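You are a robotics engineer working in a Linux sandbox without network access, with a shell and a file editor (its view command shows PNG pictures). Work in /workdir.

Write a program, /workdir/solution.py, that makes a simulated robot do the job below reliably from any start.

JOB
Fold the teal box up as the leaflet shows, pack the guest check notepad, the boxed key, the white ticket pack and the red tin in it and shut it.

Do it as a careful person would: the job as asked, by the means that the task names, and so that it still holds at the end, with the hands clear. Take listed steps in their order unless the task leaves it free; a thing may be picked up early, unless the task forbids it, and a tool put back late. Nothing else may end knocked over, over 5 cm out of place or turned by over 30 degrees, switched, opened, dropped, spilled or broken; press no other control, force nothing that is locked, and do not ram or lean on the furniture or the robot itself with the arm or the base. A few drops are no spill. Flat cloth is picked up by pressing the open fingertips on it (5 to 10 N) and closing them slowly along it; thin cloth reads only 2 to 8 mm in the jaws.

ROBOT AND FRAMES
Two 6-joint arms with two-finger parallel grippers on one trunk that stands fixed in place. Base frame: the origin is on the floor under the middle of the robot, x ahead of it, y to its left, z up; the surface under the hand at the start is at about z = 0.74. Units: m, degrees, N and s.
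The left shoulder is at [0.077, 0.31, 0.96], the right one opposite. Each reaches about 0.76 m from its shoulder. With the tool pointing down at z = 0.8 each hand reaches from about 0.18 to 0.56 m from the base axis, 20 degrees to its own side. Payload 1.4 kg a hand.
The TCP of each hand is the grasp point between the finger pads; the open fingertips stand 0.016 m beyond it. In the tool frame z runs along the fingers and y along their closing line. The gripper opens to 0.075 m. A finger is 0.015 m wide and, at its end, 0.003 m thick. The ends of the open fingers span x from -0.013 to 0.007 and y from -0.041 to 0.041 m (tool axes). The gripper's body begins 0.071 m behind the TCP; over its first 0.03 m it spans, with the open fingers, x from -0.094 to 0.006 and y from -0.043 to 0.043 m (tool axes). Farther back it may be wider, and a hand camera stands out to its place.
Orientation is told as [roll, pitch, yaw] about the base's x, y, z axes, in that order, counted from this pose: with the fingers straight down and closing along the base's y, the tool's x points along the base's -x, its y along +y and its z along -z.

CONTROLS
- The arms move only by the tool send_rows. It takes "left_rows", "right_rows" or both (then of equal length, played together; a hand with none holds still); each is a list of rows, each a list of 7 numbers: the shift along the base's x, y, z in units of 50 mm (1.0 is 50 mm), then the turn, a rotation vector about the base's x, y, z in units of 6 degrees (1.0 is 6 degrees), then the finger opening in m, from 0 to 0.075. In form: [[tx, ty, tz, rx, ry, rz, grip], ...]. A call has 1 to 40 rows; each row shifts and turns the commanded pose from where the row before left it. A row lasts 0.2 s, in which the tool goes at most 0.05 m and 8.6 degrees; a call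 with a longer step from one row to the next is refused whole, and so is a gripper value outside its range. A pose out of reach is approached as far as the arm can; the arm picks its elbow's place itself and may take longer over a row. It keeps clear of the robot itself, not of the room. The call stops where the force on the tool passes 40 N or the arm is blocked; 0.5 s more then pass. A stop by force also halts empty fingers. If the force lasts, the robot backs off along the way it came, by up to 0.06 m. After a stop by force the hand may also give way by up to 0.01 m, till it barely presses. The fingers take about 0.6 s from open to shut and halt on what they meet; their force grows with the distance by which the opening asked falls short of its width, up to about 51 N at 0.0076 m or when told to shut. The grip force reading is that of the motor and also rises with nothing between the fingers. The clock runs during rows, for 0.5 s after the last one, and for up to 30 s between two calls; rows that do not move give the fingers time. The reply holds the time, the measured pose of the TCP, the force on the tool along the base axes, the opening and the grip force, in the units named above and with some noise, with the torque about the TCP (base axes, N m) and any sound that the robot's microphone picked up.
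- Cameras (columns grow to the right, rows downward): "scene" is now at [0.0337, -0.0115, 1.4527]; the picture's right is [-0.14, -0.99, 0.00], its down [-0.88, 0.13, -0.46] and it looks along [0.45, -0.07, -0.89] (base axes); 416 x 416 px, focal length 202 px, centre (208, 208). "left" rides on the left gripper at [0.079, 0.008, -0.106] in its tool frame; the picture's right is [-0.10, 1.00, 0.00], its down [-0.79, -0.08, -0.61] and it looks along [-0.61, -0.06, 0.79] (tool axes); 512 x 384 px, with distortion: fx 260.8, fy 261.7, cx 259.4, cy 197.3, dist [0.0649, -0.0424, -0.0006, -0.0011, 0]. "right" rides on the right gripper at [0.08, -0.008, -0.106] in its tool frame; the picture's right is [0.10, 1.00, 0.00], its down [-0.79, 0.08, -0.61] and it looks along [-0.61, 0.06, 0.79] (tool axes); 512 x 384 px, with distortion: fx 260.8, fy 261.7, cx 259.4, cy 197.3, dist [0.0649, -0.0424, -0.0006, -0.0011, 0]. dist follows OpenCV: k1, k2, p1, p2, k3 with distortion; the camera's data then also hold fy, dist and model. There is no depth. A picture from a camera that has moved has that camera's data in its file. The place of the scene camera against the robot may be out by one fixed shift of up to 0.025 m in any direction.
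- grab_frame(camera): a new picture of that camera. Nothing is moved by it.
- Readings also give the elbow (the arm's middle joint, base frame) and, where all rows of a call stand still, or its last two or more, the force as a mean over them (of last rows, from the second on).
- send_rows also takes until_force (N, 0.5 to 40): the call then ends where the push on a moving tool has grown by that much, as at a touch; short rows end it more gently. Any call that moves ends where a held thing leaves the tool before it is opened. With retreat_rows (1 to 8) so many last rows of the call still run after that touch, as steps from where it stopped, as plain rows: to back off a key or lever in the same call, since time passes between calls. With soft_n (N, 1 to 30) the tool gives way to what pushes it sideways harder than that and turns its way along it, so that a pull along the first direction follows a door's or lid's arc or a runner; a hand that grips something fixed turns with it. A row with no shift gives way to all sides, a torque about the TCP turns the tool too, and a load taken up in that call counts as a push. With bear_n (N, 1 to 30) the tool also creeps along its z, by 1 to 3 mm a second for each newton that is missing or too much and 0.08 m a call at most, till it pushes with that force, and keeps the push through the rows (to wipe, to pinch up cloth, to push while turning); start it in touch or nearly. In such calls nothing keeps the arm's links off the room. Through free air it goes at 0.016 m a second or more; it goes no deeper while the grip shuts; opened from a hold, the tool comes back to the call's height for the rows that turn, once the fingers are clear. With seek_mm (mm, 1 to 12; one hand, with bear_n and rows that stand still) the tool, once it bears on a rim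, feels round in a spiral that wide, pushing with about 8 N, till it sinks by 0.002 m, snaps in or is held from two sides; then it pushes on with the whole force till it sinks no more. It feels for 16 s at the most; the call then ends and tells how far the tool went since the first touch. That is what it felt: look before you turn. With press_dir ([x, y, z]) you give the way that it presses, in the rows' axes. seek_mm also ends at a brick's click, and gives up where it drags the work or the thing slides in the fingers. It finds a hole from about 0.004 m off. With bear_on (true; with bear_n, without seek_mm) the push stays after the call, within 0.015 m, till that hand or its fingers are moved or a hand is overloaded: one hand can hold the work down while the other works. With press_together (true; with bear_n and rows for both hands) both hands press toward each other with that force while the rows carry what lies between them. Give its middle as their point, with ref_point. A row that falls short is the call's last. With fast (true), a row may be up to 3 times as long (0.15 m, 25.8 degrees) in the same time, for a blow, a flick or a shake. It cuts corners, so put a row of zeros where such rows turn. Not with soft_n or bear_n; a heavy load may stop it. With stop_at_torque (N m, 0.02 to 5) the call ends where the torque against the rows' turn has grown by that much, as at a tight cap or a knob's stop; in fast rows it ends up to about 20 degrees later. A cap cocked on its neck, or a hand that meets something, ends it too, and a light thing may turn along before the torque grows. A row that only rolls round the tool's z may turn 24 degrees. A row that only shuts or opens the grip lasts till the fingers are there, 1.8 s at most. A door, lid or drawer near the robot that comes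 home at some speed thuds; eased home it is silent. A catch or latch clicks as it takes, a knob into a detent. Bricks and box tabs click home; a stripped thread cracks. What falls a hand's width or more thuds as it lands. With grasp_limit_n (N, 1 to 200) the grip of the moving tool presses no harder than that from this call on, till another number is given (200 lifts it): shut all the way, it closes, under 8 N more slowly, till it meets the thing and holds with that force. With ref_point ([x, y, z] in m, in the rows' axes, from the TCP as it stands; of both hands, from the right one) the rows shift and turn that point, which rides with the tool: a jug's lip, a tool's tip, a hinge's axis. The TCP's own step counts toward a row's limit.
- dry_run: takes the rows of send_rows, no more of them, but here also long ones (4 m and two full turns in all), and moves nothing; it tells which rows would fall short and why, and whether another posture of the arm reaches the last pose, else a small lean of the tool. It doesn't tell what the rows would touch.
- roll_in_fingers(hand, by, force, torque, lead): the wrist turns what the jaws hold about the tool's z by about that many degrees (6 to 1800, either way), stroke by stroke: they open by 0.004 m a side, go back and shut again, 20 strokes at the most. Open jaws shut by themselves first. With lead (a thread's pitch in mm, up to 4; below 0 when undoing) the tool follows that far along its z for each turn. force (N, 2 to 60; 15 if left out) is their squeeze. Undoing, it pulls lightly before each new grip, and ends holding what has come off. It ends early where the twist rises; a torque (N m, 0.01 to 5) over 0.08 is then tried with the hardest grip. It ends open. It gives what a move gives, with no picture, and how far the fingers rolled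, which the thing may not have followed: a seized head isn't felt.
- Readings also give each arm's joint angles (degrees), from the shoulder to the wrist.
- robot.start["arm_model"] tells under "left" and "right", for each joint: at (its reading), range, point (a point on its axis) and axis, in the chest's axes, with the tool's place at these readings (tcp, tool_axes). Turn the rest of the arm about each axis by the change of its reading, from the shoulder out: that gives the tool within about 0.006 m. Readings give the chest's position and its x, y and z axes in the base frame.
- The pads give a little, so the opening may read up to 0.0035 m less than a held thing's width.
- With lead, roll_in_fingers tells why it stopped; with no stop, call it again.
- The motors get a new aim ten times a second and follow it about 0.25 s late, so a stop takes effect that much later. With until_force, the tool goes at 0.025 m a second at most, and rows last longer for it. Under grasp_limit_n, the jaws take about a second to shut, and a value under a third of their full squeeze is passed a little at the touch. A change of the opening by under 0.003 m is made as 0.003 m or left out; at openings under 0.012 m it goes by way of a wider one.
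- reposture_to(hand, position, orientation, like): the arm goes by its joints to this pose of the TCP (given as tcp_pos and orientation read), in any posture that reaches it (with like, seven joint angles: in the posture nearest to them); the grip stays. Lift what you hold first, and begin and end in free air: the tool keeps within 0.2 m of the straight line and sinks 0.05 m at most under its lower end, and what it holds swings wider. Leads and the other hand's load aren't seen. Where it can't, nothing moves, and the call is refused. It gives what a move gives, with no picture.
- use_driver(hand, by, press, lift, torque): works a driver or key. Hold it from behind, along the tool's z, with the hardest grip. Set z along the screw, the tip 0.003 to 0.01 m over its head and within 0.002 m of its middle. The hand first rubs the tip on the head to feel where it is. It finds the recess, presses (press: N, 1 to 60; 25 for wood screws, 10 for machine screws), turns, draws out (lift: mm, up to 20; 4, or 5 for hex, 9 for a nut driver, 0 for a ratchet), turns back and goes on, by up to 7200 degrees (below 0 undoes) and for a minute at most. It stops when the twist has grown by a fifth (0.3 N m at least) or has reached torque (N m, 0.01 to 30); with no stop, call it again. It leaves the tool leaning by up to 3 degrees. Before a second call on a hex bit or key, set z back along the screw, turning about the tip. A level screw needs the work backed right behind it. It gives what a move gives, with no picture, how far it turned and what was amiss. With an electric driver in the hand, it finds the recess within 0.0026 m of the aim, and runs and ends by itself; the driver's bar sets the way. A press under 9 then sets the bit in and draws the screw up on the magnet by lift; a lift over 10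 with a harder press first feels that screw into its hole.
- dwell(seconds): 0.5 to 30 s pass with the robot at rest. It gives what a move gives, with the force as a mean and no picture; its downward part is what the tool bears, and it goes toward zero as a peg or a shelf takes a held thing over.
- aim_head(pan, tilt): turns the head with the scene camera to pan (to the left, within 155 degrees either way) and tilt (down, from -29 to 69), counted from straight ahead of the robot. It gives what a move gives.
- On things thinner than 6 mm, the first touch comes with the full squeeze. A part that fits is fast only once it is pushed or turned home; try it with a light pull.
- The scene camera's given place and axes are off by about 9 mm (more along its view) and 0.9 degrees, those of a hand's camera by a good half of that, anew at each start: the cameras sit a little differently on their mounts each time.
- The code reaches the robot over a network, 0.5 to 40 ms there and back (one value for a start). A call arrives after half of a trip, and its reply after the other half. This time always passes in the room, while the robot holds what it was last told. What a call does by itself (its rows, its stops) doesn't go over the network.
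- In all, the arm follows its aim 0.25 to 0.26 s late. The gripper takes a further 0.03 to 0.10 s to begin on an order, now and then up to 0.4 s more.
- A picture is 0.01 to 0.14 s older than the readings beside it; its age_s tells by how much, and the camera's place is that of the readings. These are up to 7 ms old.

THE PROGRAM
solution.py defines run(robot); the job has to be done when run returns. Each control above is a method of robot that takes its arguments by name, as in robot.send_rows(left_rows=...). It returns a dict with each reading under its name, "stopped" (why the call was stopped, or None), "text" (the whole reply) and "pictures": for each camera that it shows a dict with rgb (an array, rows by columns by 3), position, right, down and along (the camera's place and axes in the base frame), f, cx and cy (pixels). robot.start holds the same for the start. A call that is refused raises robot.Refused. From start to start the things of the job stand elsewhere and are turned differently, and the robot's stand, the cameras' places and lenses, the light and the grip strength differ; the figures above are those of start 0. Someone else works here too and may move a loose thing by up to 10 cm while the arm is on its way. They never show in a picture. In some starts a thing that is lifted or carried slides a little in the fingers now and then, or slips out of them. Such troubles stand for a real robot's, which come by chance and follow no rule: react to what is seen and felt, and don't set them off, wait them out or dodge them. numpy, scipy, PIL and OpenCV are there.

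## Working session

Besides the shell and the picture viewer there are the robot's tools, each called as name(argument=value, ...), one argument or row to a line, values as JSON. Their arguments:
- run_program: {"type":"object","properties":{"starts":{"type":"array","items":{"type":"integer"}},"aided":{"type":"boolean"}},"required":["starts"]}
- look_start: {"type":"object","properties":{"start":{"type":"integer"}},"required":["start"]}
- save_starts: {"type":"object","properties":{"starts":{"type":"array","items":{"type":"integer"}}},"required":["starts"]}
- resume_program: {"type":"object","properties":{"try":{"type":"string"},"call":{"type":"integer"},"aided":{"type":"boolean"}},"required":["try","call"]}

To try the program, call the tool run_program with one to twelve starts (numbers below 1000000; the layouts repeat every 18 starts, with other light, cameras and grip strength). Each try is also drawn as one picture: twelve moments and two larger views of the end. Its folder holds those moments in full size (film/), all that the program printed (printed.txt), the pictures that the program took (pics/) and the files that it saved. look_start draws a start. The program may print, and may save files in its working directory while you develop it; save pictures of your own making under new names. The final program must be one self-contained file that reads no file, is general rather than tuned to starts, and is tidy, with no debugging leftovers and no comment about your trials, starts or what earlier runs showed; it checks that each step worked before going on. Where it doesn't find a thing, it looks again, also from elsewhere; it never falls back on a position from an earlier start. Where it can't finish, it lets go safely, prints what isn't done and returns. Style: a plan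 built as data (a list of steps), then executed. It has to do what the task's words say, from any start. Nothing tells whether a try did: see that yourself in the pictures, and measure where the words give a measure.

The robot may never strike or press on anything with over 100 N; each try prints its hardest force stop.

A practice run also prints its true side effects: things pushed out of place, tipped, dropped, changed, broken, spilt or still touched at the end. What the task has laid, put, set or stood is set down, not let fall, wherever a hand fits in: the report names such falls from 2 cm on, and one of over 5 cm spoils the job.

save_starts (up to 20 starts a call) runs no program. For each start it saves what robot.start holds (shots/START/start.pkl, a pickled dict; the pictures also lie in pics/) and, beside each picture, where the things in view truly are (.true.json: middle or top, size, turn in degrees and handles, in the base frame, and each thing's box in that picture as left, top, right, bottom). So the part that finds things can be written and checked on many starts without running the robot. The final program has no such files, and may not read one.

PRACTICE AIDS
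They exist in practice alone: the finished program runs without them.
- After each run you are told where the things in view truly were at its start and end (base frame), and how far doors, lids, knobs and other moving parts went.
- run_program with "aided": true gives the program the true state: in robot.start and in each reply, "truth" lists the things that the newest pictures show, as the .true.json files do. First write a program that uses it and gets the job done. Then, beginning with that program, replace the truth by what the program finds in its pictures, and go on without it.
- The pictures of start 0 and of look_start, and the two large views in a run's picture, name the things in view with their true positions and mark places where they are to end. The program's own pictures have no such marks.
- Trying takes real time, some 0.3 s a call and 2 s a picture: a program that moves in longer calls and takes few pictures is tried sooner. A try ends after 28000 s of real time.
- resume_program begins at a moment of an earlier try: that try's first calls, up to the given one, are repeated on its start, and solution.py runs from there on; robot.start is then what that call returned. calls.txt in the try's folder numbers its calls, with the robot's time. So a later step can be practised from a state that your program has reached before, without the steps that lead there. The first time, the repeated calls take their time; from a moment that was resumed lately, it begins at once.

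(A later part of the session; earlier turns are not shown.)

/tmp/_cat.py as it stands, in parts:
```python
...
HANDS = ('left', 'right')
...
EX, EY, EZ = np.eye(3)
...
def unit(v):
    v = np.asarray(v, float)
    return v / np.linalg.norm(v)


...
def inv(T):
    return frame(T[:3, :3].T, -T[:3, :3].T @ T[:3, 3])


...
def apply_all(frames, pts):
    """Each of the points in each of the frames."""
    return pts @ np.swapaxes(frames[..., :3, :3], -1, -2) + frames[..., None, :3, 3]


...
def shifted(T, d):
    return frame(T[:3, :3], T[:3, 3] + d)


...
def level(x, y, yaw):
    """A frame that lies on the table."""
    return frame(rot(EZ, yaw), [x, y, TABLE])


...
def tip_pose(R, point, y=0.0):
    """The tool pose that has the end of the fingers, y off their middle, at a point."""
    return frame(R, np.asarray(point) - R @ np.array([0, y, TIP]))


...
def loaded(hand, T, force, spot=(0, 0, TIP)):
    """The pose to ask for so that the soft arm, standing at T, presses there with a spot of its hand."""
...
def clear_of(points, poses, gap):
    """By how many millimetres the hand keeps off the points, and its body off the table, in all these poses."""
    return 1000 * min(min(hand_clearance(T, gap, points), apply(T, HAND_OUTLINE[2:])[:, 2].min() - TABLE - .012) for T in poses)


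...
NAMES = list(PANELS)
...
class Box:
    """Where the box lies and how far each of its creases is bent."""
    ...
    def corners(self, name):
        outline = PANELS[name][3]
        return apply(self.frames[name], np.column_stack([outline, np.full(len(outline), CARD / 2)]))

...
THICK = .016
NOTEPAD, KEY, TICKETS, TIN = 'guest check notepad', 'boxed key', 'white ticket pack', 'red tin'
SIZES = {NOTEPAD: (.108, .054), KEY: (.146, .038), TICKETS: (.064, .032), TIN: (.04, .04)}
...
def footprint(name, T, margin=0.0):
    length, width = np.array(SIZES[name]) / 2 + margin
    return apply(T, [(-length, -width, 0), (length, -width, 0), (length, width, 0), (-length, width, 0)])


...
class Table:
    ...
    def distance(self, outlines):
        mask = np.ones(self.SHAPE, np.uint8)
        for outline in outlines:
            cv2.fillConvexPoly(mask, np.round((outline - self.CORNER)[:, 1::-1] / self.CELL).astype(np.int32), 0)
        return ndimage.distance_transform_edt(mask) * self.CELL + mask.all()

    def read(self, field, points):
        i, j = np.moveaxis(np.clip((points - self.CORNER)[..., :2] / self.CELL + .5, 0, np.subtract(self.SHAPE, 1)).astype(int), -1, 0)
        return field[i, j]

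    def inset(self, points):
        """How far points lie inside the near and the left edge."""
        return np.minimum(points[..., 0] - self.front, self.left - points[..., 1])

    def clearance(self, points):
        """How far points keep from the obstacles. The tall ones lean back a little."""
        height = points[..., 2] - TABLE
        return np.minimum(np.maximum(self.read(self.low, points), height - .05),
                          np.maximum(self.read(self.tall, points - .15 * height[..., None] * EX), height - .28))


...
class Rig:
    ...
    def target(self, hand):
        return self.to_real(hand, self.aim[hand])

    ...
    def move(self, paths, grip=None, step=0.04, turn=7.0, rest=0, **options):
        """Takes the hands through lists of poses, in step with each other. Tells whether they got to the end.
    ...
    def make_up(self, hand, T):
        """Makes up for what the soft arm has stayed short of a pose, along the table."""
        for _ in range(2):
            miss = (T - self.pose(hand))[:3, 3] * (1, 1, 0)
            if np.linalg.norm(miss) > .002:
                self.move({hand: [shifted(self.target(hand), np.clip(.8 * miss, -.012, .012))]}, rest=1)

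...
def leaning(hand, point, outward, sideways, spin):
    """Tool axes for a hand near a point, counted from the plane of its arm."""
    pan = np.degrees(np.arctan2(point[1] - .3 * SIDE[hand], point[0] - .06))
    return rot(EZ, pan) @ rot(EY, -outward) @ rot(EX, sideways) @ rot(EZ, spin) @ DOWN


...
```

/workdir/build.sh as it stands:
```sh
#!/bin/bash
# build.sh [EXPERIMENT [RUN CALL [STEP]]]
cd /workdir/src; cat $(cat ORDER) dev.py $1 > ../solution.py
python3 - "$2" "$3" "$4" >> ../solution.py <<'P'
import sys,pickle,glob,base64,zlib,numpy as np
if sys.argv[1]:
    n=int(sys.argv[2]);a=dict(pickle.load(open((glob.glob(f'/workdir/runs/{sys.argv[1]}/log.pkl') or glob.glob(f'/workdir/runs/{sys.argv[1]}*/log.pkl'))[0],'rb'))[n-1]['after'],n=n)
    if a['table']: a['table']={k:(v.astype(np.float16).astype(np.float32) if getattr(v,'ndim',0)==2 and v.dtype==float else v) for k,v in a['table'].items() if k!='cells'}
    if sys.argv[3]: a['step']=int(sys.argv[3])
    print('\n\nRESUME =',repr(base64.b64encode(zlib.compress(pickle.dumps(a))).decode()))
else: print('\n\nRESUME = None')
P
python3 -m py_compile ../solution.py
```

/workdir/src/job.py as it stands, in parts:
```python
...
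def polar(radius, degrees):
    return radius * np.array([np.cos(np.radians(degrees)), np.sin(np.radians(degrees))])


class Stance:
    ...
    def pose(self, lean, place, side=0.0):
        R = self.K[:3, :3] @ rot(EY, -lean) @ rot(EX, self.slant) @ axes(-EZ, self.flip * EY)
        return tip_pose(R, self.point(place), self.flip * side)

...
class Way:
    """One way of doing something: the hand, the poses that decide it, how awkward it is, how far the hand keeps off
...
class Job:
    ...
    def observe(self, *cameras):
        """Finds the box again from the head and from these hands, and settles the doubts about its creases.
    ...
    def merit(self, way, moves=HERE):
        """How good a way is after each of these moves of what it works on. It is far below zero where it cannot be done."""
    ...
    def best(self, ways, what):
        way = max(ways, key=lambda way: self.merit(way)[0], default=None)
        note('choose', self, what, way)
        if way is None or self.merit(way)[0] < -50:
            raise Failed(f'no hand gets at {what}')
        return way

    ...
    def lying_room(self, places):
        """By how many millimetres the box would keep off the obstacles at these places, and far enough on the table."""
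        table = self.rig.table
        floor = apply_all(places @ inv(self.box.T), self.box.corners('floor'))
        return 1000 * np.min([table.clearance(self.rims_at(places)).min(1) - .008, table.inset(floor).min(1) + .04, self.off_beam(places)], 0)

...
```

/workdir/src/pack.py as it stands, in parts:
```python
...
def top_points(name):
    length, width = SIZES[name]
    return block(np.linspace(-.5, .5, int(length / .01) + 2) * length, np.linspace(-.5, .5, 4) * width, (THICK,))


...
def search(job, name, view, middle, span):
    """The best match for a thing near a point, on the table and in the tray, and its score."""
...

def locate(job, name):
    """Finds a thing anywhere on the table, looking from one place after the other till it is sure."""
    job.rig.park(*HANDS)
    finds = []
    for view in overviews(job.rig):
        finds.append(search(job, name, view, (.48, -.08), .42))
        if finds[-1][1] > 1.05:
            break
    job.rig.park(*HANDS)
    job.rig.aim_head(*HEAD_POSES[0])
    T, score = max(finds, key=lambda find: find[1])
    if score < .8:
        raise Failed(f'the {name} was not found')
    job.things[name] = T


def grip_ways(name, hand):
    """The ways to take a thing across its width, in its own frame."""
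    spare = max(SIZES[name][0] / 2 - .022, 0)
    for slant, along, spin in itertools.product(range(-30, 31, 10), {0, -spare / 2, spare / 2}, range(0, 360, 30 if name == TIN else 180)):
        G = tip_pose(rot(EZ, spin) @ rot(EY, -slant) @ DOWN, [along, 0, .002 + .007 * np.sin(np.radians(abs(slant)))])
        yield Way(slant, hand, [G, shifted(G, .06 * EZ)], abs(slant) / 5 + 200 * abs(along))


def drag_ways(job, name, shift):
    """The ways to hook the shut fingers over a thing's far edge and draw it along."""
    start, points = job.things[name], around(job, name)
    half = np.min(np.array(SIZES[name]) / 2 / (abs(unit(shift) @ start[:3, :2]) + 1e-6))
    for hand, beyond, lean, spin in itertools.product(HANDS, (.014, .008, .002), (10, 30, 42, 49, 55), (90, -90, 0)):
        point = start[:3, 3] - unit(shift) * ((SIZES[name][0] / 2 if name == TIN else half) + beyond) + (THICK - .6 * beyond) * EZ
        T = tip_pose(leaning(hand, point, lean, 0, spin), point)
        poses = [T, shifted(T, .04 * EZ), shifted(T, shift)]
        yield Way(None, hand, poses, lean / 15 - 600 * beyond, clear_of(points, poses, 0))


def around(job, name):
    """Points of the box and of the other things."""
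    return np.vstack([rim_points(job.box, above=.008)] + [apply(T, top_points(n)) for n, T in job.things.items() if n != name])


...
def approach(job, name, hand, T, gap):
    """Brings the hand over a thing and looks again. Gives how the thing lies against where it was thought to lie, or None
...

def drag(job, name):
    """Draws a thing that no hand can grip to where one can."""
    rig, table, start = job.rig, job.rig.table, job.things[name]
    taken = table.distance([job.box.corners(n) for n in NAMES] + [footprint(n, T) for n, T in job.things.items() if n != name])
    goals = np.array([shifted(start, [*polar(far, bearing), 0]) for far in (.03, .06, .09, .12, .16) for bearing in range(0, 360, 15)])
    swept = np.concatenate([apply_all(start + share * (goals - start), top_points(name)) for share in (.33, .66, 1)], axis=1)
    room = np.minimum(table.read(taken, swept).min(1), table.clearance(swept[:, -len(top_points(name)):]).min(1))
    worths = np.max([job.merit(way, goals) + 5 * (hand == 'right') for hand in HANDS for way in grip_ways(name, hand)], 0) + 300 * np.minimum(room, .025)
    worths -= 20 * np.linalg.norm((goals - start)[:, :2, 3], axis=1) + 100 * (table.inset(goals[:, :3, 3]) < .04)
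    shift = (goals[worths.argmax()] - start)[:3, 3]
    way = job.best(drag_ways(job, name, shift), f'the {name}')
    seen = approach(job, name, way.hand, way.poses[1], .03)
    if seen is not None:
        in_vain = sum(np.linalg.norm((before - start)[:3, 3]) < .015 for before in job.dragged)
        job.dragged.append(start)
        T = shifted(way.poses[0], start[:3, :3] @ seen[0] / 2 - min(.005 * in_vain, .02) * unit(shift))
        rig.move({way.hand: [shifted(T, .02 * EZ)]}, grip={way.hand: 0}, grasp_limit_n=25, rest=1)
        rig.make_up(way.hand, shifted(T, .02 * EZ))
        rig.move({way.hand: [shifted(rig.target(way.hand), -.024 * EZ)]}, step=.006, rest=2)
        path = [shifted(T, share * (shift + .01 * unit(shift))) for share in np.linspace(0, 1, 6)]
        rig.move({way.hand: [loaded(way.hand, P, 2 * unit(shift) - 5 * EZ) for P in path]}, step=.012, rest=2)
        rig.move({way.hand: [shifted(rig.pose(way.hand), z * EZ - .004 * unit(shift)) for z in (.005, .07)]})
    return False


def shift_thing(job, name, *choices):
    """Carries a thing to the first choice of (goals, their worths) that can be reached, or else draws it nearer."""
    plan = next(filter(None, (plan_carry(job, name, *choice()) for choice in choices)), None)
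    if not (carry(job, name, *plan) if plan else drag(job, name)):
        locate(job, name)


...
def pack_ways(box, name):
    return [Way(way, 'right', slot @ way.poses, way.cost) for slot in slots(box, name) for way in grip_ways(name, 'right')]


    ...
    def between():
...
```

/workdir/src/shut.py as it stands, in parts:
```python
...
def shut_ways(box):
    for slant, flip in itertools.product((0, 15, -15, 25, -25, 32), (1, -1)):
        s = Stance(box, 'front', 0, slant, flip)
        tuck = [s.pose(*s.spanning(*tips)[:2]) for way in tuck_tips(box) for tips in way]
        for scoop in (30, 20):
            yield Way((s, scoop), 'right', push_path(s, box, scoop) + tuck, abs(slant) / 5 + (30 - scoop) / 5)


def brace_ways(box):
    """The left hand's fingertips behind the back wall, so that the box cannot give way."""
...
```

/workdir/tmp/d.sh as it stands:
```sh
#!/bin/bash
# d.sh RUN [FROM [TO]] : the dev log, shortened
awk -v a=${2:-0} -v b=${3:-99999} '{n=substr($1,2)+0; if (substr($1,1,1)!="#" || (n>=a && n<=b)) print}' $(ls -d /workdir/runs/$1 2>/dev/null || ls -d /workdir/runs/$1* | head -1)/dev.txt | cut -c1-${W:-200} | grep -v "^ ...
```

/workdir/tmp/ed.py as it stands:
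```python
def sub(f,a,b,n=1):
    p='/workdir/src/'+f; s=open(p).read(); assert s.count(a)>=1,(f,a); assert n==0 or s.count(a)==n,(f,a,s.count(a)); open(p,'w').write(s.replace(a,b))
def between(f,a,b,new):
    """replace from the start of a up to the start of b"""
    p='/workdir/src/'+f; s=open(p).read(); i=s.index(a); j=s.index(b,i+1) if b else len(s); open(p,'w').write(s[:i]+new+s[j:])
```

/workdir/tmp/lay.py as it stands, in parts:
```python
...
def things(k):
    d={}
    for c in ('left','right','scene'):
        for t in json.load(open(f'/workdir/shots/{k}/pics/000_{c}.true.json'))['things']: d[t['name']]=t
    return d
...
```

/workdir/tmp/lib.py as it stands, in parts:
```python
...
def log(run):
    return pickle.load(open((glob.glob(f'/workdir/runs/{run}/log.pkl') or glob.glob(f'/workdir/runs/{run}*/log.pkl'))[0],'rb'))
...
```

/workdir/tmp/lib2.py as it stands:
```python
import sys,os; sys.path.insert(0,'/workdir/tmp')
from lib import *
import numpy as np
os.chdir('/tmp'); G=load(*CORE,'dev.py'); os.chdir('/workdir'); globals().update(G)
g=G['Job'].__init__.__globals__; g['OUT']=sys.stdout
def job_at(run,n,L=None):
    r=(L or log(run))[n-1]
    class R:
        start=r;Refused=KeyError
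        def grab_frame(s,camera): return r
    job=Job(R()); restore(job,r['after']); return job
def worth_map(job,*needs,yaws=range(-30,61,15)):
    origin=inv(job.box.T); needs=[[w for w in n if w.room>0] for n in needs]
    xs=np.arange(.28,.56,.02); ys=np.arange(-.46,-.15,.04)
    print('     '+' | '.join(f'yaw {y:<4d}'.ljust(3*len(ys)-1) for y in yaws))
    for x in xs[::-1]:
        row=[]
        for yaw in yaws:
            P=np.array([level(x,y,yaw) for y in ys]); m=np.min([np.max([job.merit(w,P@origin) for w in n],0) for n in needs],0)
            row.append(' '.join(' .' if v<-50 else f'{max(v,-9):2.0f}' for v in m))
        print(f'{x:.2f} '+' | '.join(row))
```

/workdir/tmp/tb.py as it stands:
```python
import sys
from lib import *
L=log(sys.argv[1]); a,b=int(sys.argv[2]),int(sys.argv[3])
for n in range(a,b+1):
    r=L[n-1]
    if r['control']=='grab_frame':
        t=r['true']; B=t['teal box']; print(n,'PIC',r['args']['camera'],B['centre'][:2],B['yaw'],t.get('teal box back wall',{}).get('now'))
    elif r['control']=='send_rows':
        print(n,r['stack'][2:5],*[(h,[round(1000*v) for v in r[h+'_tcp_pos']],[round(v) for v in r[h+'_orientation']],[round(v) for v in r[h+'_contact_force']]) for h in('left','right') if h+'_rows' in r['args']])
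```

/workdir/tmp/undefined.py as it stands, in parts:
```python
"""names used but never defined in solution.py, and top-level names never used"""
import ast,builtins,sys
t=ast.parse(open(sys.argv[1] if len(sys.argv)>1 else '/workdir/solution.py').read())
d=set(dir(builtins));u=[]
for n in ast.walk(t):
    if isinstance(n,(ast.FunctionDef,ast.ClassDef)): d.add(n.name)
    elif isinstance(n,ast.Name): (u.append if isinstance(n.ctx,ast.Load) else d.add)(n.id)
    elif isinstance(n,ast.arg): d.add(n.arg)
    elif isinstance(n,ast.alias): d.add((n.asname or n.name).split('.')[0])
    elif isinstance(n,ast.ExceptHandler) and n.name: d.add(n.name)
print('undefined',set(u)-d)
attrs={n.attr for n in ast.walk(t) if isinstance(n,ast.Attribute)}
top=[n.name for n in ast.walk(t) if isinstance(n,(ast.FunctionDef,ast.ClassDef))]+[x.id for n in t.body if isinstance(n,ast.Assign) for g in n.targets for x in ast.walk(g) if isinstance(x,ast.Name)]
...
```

```bash
cd /workdir/tmp; python3 tb.py 077_start45 709 723;  python3 tb.py 075_start27 558 596 | cut -c1-130; W=150 ./d.sh 075_start27 556 600
```

```text
709 PIC right [0.445, -0.357] 16.0 25.5
710 ['travel', 'park', 'locate'] ('right', [241, -450, 997], [0, 0, -27], [0, 1, -2])
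711 PIC scene [0.444, -0.356] 17.0 25.5
712 ['travel', 'fly', 'approach'] ('left', [468, -7, 817], [1, -30, -76], [0, 0, 1])
713 PIC left [0.443, -0.352] 20.0 25.4
714 ['carry', 'shift_thing', 'pack'] ('left', [464, -6, 806], [1, -30, -76], [-2, 2, 0])
715 ['lower', 'carry', 'shift_thing'] ('left', [466, -6, 773], [1, -31, -76], [0, -1, 1])
716 ['lower', 'carry', 'shift_thing'] ('left', [465, -8, 760], [1, -31, -76], [0, 1, 3])
717 ['carry', 'shift_thing', 'pack'] ('left', [465, -9, 760], [1, -31, -76], [-1, 1, 1])
718 ['travel', 'fly', 'set_down'] ('left', [502, 39, 816], [0, -29, 32], [0, 0, 0])
719 ['lower', 'set_down', 'carry'] ('left', [499, 38, 770], [1, -28, 32], [-4, 3, 0])
720 ['lower', 'set_down', 'carry'] ('left', [503, 39, 760], [0, -29, 32], [-1, 0, 4])
721 ['set_down', 'carry', 'shift_thing'] ('left', [503, 38, 761], [0, -29, 32], [-1, 1, 0])
722 ['set_down', 'carry', 'shift_thing'] ('left', [501, 41, 841], [1, -29, 32], [0, 0, 0])
723 PIC left [0.443, -0.342] 26.0 25.5
558 PIC right [0.444, -0.315] 26.0 25.3
559 ['travel', 'park', 'pack'] ('right', [241, -452, 997], [0, 0, -26], [2, 0, 0])
560 PIC scene [0.444, -0.313] 28.0 25.4
561 PIC scene [0.444, -0.312] 28.0 25.3
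562 ['travel', 'fly', 'approach'] ('left', [554, 147, 816], [1, -30, -80], [0, 1, 1])
563 PIC left [0.443, -0.309] 30.0 25.6
564 ['carry', 'shift_thing', 'pack'] ('left', [541, 146, 803], [1, -30, -78], [4, 0, -1])
565 ['lower', 'carry', 'shift_thing'] ('left', [545, 146, 775], [2, -30, -79], [-2, 0, 2])
566 ['lower', 'carry', 'shift_thing'] ('left', [545, 144, 759], [2, -30, -79], [0, 1, 2])
567 ['carry', 'shift_thing', 'pack'] ('left', [544, 144, 758], [1, -30, -78], [-1, 1, 1])
568 ['travel', 'fly', 'set_down'] ('left', [504, 24, 814], [1, -29, -28], [0, 0, 0])
569 ['lower', 'set_down', 'carry'] ('left', [504, 24, 769], [1, -29, -28], [0, 1, 0])
570 ['lower', 'set_down', 'carry'] ('left', [507, 22, 760], [1, -30, -28], [-1, 0, 3])
571 ['set_down', 'carry', 'shift_thing'] ('left', [508, 21, 759], [1, -31, -28], [0, 0, 3])
572 ['set_down', 'carry', 'shift_thing'] ('left', [504, 24, 840], [1, -30, -28], [0, 0, -1])
573 PIC left [0.443, -0.3] 36.0 25.2
574 ['travel', 'park', 'approach'] ('left', [242, 459, 994], [1, 1, 32], [3, 1, 2])
575 ['travel', 'fly', 'approach'] ('right', [516, 27, 821], [1, 30, 152], [2, 4, -1])
576 PIC right [0.442, -0.293] 41.0 25.2
577 ['carry', 'shift_thing', 'pack'] ('right', [517, 29, 811], [2, 30, 152], [-3, -3, 0])
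578 ['lower', 'carry', 'shift_thing'] ('right', [516, 29, 778], [1, 30, 152], [0, 1, 0])
579 ['lower', 'carry', 'shift_thing'] ('right', [516, 29, 761], [1, 30, 152], [0, 0, 1])
580 ['carry', 'shift_thing', 'pack'] ('right', [516, 29, 761], [1, 30, 152], [0, -1, 1])
581 ['travel', 'fly', 'set_down'] ('right', [506, -84, 921], [15, 5, -24], [-2, -1, -1])
582 ['travel', 'fly', 'set_down'] ('right', [564, -116, 817], [2, 29, -86], [3, 0, -1])
583 ['lower', 'set_down', 'carry'] ('right', [567, -114, 797], [3, 30, -86], [-2, -1, 8])
584 ['lower', 'set_down', 'carry'] ('right', [580, -102, 799], [7, 33, -83], [0, 2, 8])
585 ['set_down', 'carry', 'shift_thing'] ('right', [574, -110, 772], [5, 32, -84], [-1, 0, 4])
586 ['set_down', 'carry', 'shift_thing'] ('right', [562, -113, 847], [2, 31, -86], [2, 1, 0])
587 PIC right [0.433, -0.283] 49.0 25.1
588 ['travel', 'fly', 'approach'] ('right', [583, -98, 823], [3, 30, -86], [1, 0, 0])
589 PIC right [0.433, -0.283] 49.0 25.1
590 ['carry', 'shift_thing', 'pack'] ('right', [581, -98, 811], [2, 30, -86], [4, 0, 0])
591 ['lower', 'carry', 'shift_thing'] ('right', [582, -97, 778], [3, 30, -86], [0, 0, 0])
592 ['lower', 'carry', 'shift_thing'] ('right', [582, -97, 762], [3, 30, -86], [0, 0, 1])
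593 ['carry', 'shift_thing', 'pack'] ('right', [581, -98, 760], [3, 30, -86], [2, 0, 1])
594 ['travel', 'fly', 'set_down'] ('right', [562, -115, 814], [1, 30, -86], [2, 1, -1])
595 ['lower', 'set_down', 'carry'] ('right', [563, -116, 775], [2, 30, -86], [3, 0, -2])
596 ['lower', 'set_down', 'carry'] ('right', [564, -115, 759], [2, 30, -86], [-1, 0, 1])
#558   see right (0.442,-0.315,26) shares [0.62, 0.59] [120, 117] err [-2  1  0] back:27>23/25
#558 STEP 12 pack the guest check notepad t=880
#560   see (0.441,-0.314,28) shares [0.59]  err [-3  0  0] 
#561   spot guest check notepad scene (0.559,0.132,98) 1.48 (0.444,-0.383,120) -0.01 true (0.552,0.130,-81) z 0.740
#561  carry guest check notepad left 30 cost 6.0 room 99 merit 16.6 (0.559,0.132,98) -> (0.515,0.015,150)
#563   spot guest check notepad left (0.547,0.133,100) 1.47 (0.432,-0.299,82) 0.54 true (0.552,0.130,-81) z 0.740
#573   spot guest check notepad left (0.520,0.018,148) 1.46 (0.459,-0.341,106) 0.53 true (0.524,0.019,-32) z 0.740
#573  carry guest check notepad right -30 cost 6.0 room 99 merit 19.7 (0.520,0.018,148) -> (0.565,-0.110,-90)
#576   spot guest check notepad right (0.521,0.019,148) 1.57 (0.477,-0.236,68) 0.45 true (0.524,0.019,-32) z 0.740
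#587   spot guest check notepad right (0.583,-0.092,90) 1.43 (0.449,-0.241,148) 0.40 true (0.585,-0.092,91) z 0.740
#587  carry guest check notepad right -30 cost 6.0 room 99 merit 18.1 (0.583,-0.092,90) -> (0.565,-0.110,90)
#589   spot guest check notepad right (0.582,-0.091,90) 1.50 (0.467,-0.230,116) 0.42 true (0.585,-0.092,91) z 0.740
#599   spot guest check notepad right (0.564,-0.107,90) 1.53 (0.455,-0.236,170) 0.48 true (0.566,-0.108,90) z 0.740
#599  carry guest check notepad right 30 cost 6.0 room 99 merit 2.3 (0.564,-0.107,90) -> (0.426,-0.285,28)
```

View /workdir/tmp/a.png

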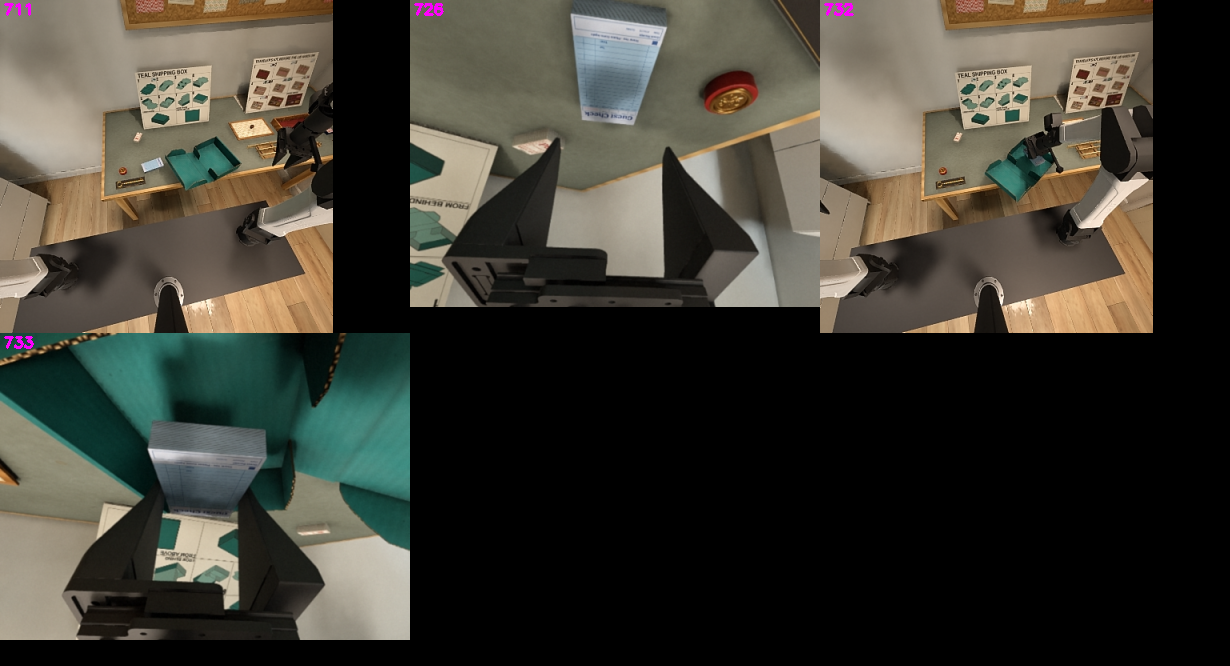

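```bash
cd /workdir/tmp; cat > x.py <<'E'
from lib2 import *
import glob,re
for d in sorted(glob.glob('/workdir/runs/07[2-7]_start*')):
    run=os.path.basename(d)
    try: txt=open(d+'/dev.txt').read()
    except: continue
    m=re.search(r'#(\d+) STEP 12',txt)
    if not m: continue
    L=log(run); n0=int(m[1]); out=[]
    for n in range(n0+1,len(L)+1):
        r=L[n-1]
        if r['control']=='grab_frame':
            B=r['true']['teal box']; out.append((n,r['clock'],*B['centre'][:2],B['yaw'],r['true'].get('teal box back wall',{}).get('now'),'slide' in r['stack'], r['true'][NOTEPAD]['centre'][2]))
            if 'set_down' in r['stack'] and 'observe' in r['stack']: break
    k=max([i for i,o in enumerate(out) if o[6]],default=0); out=out[k:]
    a,b=out[0],out[-1]; tab=L[a[0]-1]['after']['table']
    box=Box(level(*a[2:5])); c=box.corners('floor')
    print(run,f'{b[1]-a[1]:.0f}s',a[2:6],'->',b[2:5],'front',round(tab['front'],3),'inset',(1000*(c[:,0]-tab['front'])).round())
E
python3 x.py
```

```text
074_start27 44s (0.444, -0.311, 27.0, 25.2) -> (0.442, -0.286, 43.0) front 0.35 inset [ 38. 218. 150. -30.]
074_start33 42s (0.426, -0.278, 25.0, 27.4) -> (0.426, -0.278, 25.0) front 0.245 inset [121. 304. 241.  58.]
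074_start37 18s (0.376, -0.396, 15.0, 27.5) -> (0.376, -0.396, 15.0) front 0.22 inset [ 78. 273. 234.  39.]
074_start49 18s (0.351, -0.413, 9.0, 27.8) -> (0.351, -0.413, 9.0) front 0.215 inset [ 48. 247. 224.  25.]
075_start27 93s (0.444, -0.313, 28.0, 25.4) -> (0.43, -0.285, 52.0) front 0.35 inset [ 40. 218. 148. -30.]
075_start36 46s (0.424, -0.353, 24.0, 27.6) -> (0.424, -0.353, 24.0) front 0.3 inset [ 62. 247. 186.   1.]
075_start39 46s (0.41, -0.336, 23.0, 28.8) -> (0.41, -0.336, 23.0) front 0.215 inset [131. 317. 259.  73.]
075_start40 49s (0.424, -0.298, 29.0, 28.0) -> (0.424, -0.298, 29.0) front 0.245 inset [127. 303. 231.  55.]
075_start44 21s (0.34, -0.401, 4.0, 27.1) -> (0.34, -0.401, 4.0) front 0.25 inset [ -6. 196. 186. -16.]
075_start52 18s (0.37, -0.394, 15.0, 28.6) -> (0.37, -0.394, 15.0) front 0.25 inset [ 42. 237. 198.   3.]
077_start42 18s (0.389, -0.357, 18.0, 27.7) -> (0.389, -0.357, 18.0) front 0.25 inset [ 66. 258. 212.  20.]
077_start45 52s (0.445, -0.357, 16.0, 25.5) -> (0.442, -0.329, 35.0) front 0.35 inset [ 18. 213. 172. -23.]
077_start46 18s (0.406, -0.342, 26.0, 28.0) -> (0.406, -0.342, 26.0) front 0.21 inset [138. 319. 254.  73.]
077_start47 44s (0.409, -0.355, 19.0, 28.4) -> (0.409, -0.355, 19.0) front 0.3 inset [ 38. 229. 180. -11.]
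077_start50 19s (0.434, -0.291, 28.0, 28.1) -> (0.434, -0.291, 28.0) front 0.22 inset [160. 338. 268.  90.]
077_start51 43s (0.415, -0.298, 26.0, 27.9) -> (0.415, -0.298, 26.0) front 0.25 inset [107. 288. 223.  42.]
077_start53 48s (0.416, -0.319, 24.0, 28.6) -> (0.416, -0.319, 24.0) front 0.25 inset [104. 289. 228.  43.]
077_start70 18s (0.395, -0.352, 19.0, 28.4) -> (0.395, -0.352, 19.0) front 0.245 inset [ 79. 270. 221.  30.]
```

```bash
cd /workdir; python3 - <<'E'
import sys; sys.path.insert(0,'/workdir/tmp')
from ed import *
between('pack.py','def drag_ways','def around','''def drag_ways(job, name, shift):
    """The ways to hook the shut fingers over a thing's far edge and draw it along."""
    start, points = job.things[name], around(job, name)
    half = SIZES[name][0] / 2 if name == TIN else np.min(np.array(SIZES[name]) / 2 / (abs(unit(shift) @ start[:3, :2]) + 1e-6))
    for hand, beyond, lean, spin in itertools.product(HANDS, (.014, .007, .002), (10, 30, 42, 49, 55), (90, -90, 0)):
        point = start[:3, 3] - unit(shift) * (half + beyond) + (THICK - .6 * beyond) * EZ
        T = tip_pose(leaning(hand, point, lean, 0, spin), point)
        poses = [T, shifted(T, .04 * EZ), shifted(T, shift + beyond * unit(shift))]
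        if job.rig.room(hand, np.array(poses)).min() > 0:
            yield Way(shift, hand, poses, lean / 15 - 600 * beyond, clear_of(points, poses, 0))


''')
between('pack.py','def drag(job','def shift_thing','''def plan_drag(job, name):
    """The way to draw a thing to where it is best gripped."""
    table, start = job.rig.table, job.things[name]
    box = table.distance([job.box.corners(n) for n in NAMES])
    taken = np.minimum(box, table.distance([footprint(n, T) for n, T in job.things.items() if n != name]))
    goals = np.array([shifted(start, [*polar(far, bearing), 0]) for far in (.04, .07, .11, .15) for bearing in range(0, 360, 15)])
    swept = np.array([apply_all(start + share * (goals - start), top_points(name)) for share in (.33, .66, 1)])
    room = np.minimum(table.read(taken, swept).min((0, 2)), table.clearance(swept[-1]).min(1))
    worths = np.max([job.merit(way, goals) for hand in HANDS for way in grip_ways(name, hand)], 0) + 300 * np.minimum(room, .025)
    worths += 100 * np.minimum(table.read(box, swept[-1]).min(1), .06) - 20 * np.linalg.norm((goals - start)[:, :2, 3], axis=1)
    worths -= 100 * (table.inset(goals[:, :3, 3]) < .04)
    ways = []
    for k in np.argsort(-worths)[:20]:
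        for way in drag_ways(job, name, (goals[k] - start)[:3, 3]):
            way.cost += worths.max() - worths[k]
            ways.append(way)
    return job.best(ways, f'the {name}')


def drag(job, name):
    """Draws a thing that no hand can grip to where one can. Each time that it stays behind, the fingers reach farther over it."""
    rig, start, way = job.rig, job.things[name], plan_drag(job, name)
    hand, ahead = way.hand, unit(way.how)
    seen = approach(job, name, hand, way.poses[1], .03)
    if seen is not None:
        in_vain = sum(np.linalg.norm((before - start)[:3, 3]) < .015 for before in job.dragged)
        job.dragged.append(start)
        T = shifted(way.poses[0], start[:3, :3] @ seen[0] / 2 - min(.005 * in_vain, .02) * ahead)
        rig.move({hand: [shifted(T, .02 * EZ)]}, grip={hand: 0}, grasp_limit_n=25, rest=1)
        rig.make_up(hand, shifted(T, .02 * EZ))
        rig.move({hand: [shifted(rig.target(hand), -.024 * EZ)]}, step=.006, rest=2)
        path = np.linspace(T, shifted(way.poses[2], .01 * ahead), 6)
        rig.move({hand: [loaded(hand, P, 2 * ahead - 5 * EZ) for P in path]}, step=.012, rest=2)
        rig.move({hand: [shifted(rig.pose(hand), z * EZ - .004 * ahead) for z in (.005, .07)]})
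    return False


''')
sub('pack.py',"""        locate(job, name)


def clear_away""","""        locate(job, name)
        job.observe()


def clear_away""")
sub('job.py','''        """By how many millimetres the box would keep off the obstacles at these places, and far enough on the table."""
        table = self.rig.table
''','''        """By how many millimetres the box would keep off the obstacles at these places, and far enough on the table.
        With its lid in the air it rests on the back of its floor alone, which then may hardly jut over the edge."""
        table, jut = self.rig.table, .04 if self.box.angles['back'] < 10 else .01
''')
sub('job.py',"table.inset(floor).min(1) + .04,","table.inset(floor).min(1) + jut,")
E
cd tmp; cat > x.py <<'E'
from lib2 import *
import time
L=log('077_start45')
job=job_at('077_start45',625,L)
needs=[[way for way in pack_ways(job.box, KEY) if way.cost < 3], list(shut_ways(job.box)), list(brace_ways(job.box))]
import lib2
origin=inv(job.box.T); xs=np.arange(.43,.52,.01); ys=np.arange(-.44,-.2,.04); yaws=(-10,0,10,20,30,40)
for x in xs[::-1]:
    row=[]
    for yaw in yaws:
        P=np.array([level(x,y,yaw) for y in ys]); m=np.min([np.max([job.merit(w,P@origin) for w in n],0) for n in needs],0); lr=job.lying_room(P)
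        row.append(' '.join(' .' if v<-50 else f'{max(v,-9):2.0f}' for v in m)+('*' if lr[2]<0 else ' '))
    print(f'{x:.2f} '+'| '.join(row))
job=job_at('077_start45',771,L); t=time.time(); w=plan_drag(job,TICKETS); print(w.how,time.time()-t)
job=job_at('077_start45',630,L); t=time.time(); w=plan_drag(job,NOTEPAD); print(w.how,time.time()-t)
job=job_at('075_start52',612); t=time.time(); w=plan_drag(job,TIN); print(w.how,time.time()-t)
E
python3 x.py
```

```text
0.52  .  .  .  .  .  . |  .  .  .  .  . -1 |  .  .  .  .  6  5 |  .  .  .  6  7  7 |  .  .  .  3  5  6 |  .  .  .  . -4  3 
0.51  .  .  .  .  .  . |  .  .  .  .  .  0 |  .  .  .  .  7  6 |  .  .  .  7  7  7 |  .  .  .  5  6  6 |  .  .  .  .  2  4 
0.50  .  .  .  .  .  . |  .  .  .  . -4  1 |  .  .  .  1  7  6 |  .  .  .  7  7  7 |  .  . -8  6  6  7 |  .  .  . -7  4  5 
0.49  .  .  .  .  .  . |  .  .  .  .  4  2 |  .  .  .  7  7  6 |  .  .  .  7  8  7 |  .  .  4  6  7  7 |  .  .  . -2  5  6 
0.48  .  .  .  .  .  . |  .  .  .  .  5  3 |  .  .  .  7  7  6 |  .  .  3  7  9  7 |  .  .  5  6  7  7 |  .  .  .  3  6  6 
0.47  .  .  .  .  .  . |  .  .  .  .  5  3 |  .  .  .  9  7  6 |  .  .  7  8  9  7 |  .  .  6  7  7  8 |  .  . -7  5  6  7 
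0.46  .  .  .  .  .  . |  .  .  .  5  6  4 |  .  . -4  9  7  6 |  .  .  7  9  9  7*|  .  .  6  7  7  9*|  .  . -5  4  7  6*
0.45  .  .  .  .  2  .*|  .  .  .  7  6  4 |  .  .  6  9  7  7*|  .  .  7  9  9  7*|  .  .  7  7  9  9*|  .  .  .  2  7  5*
0.44  .  .  .  .  3 -9*|  .  .  .  7  6  4*|  .  .  8  9  7  7*|  .  .  9  9  9  8*|  .  .  7  7  9  9*|  .  . -5  5  5  6*
0.43  .  .  .  .  4 -5*|  .  .  .  7  6  4*|  .  .  9  9  7  7*|  . -9  9  9  9  8*|  . -1  7  7  9  9*|  .  .  .  7  5  7*
#0  choose the white ticket pack right  cost -3.1 room 17 merit 11.1
[-0.075  0.13   0.   ] 1.043079137802124
#0  choose the guest check notepad left  cost -5.6 room 16 merit 17.6
[-0.039  0.145  0.   ] 1.8022375106811523
#0  choose the red tin left  cost -5.1 room 17 merit 17.1
[-0.13   0.075  0.   ] 0.9621181488037109
```

```bash
cd /workdir; ./build.sh ""; python3 tmp/undefined.py
```

```text
undefined set()
unused ['run', 'run'] twice {'run'}
```

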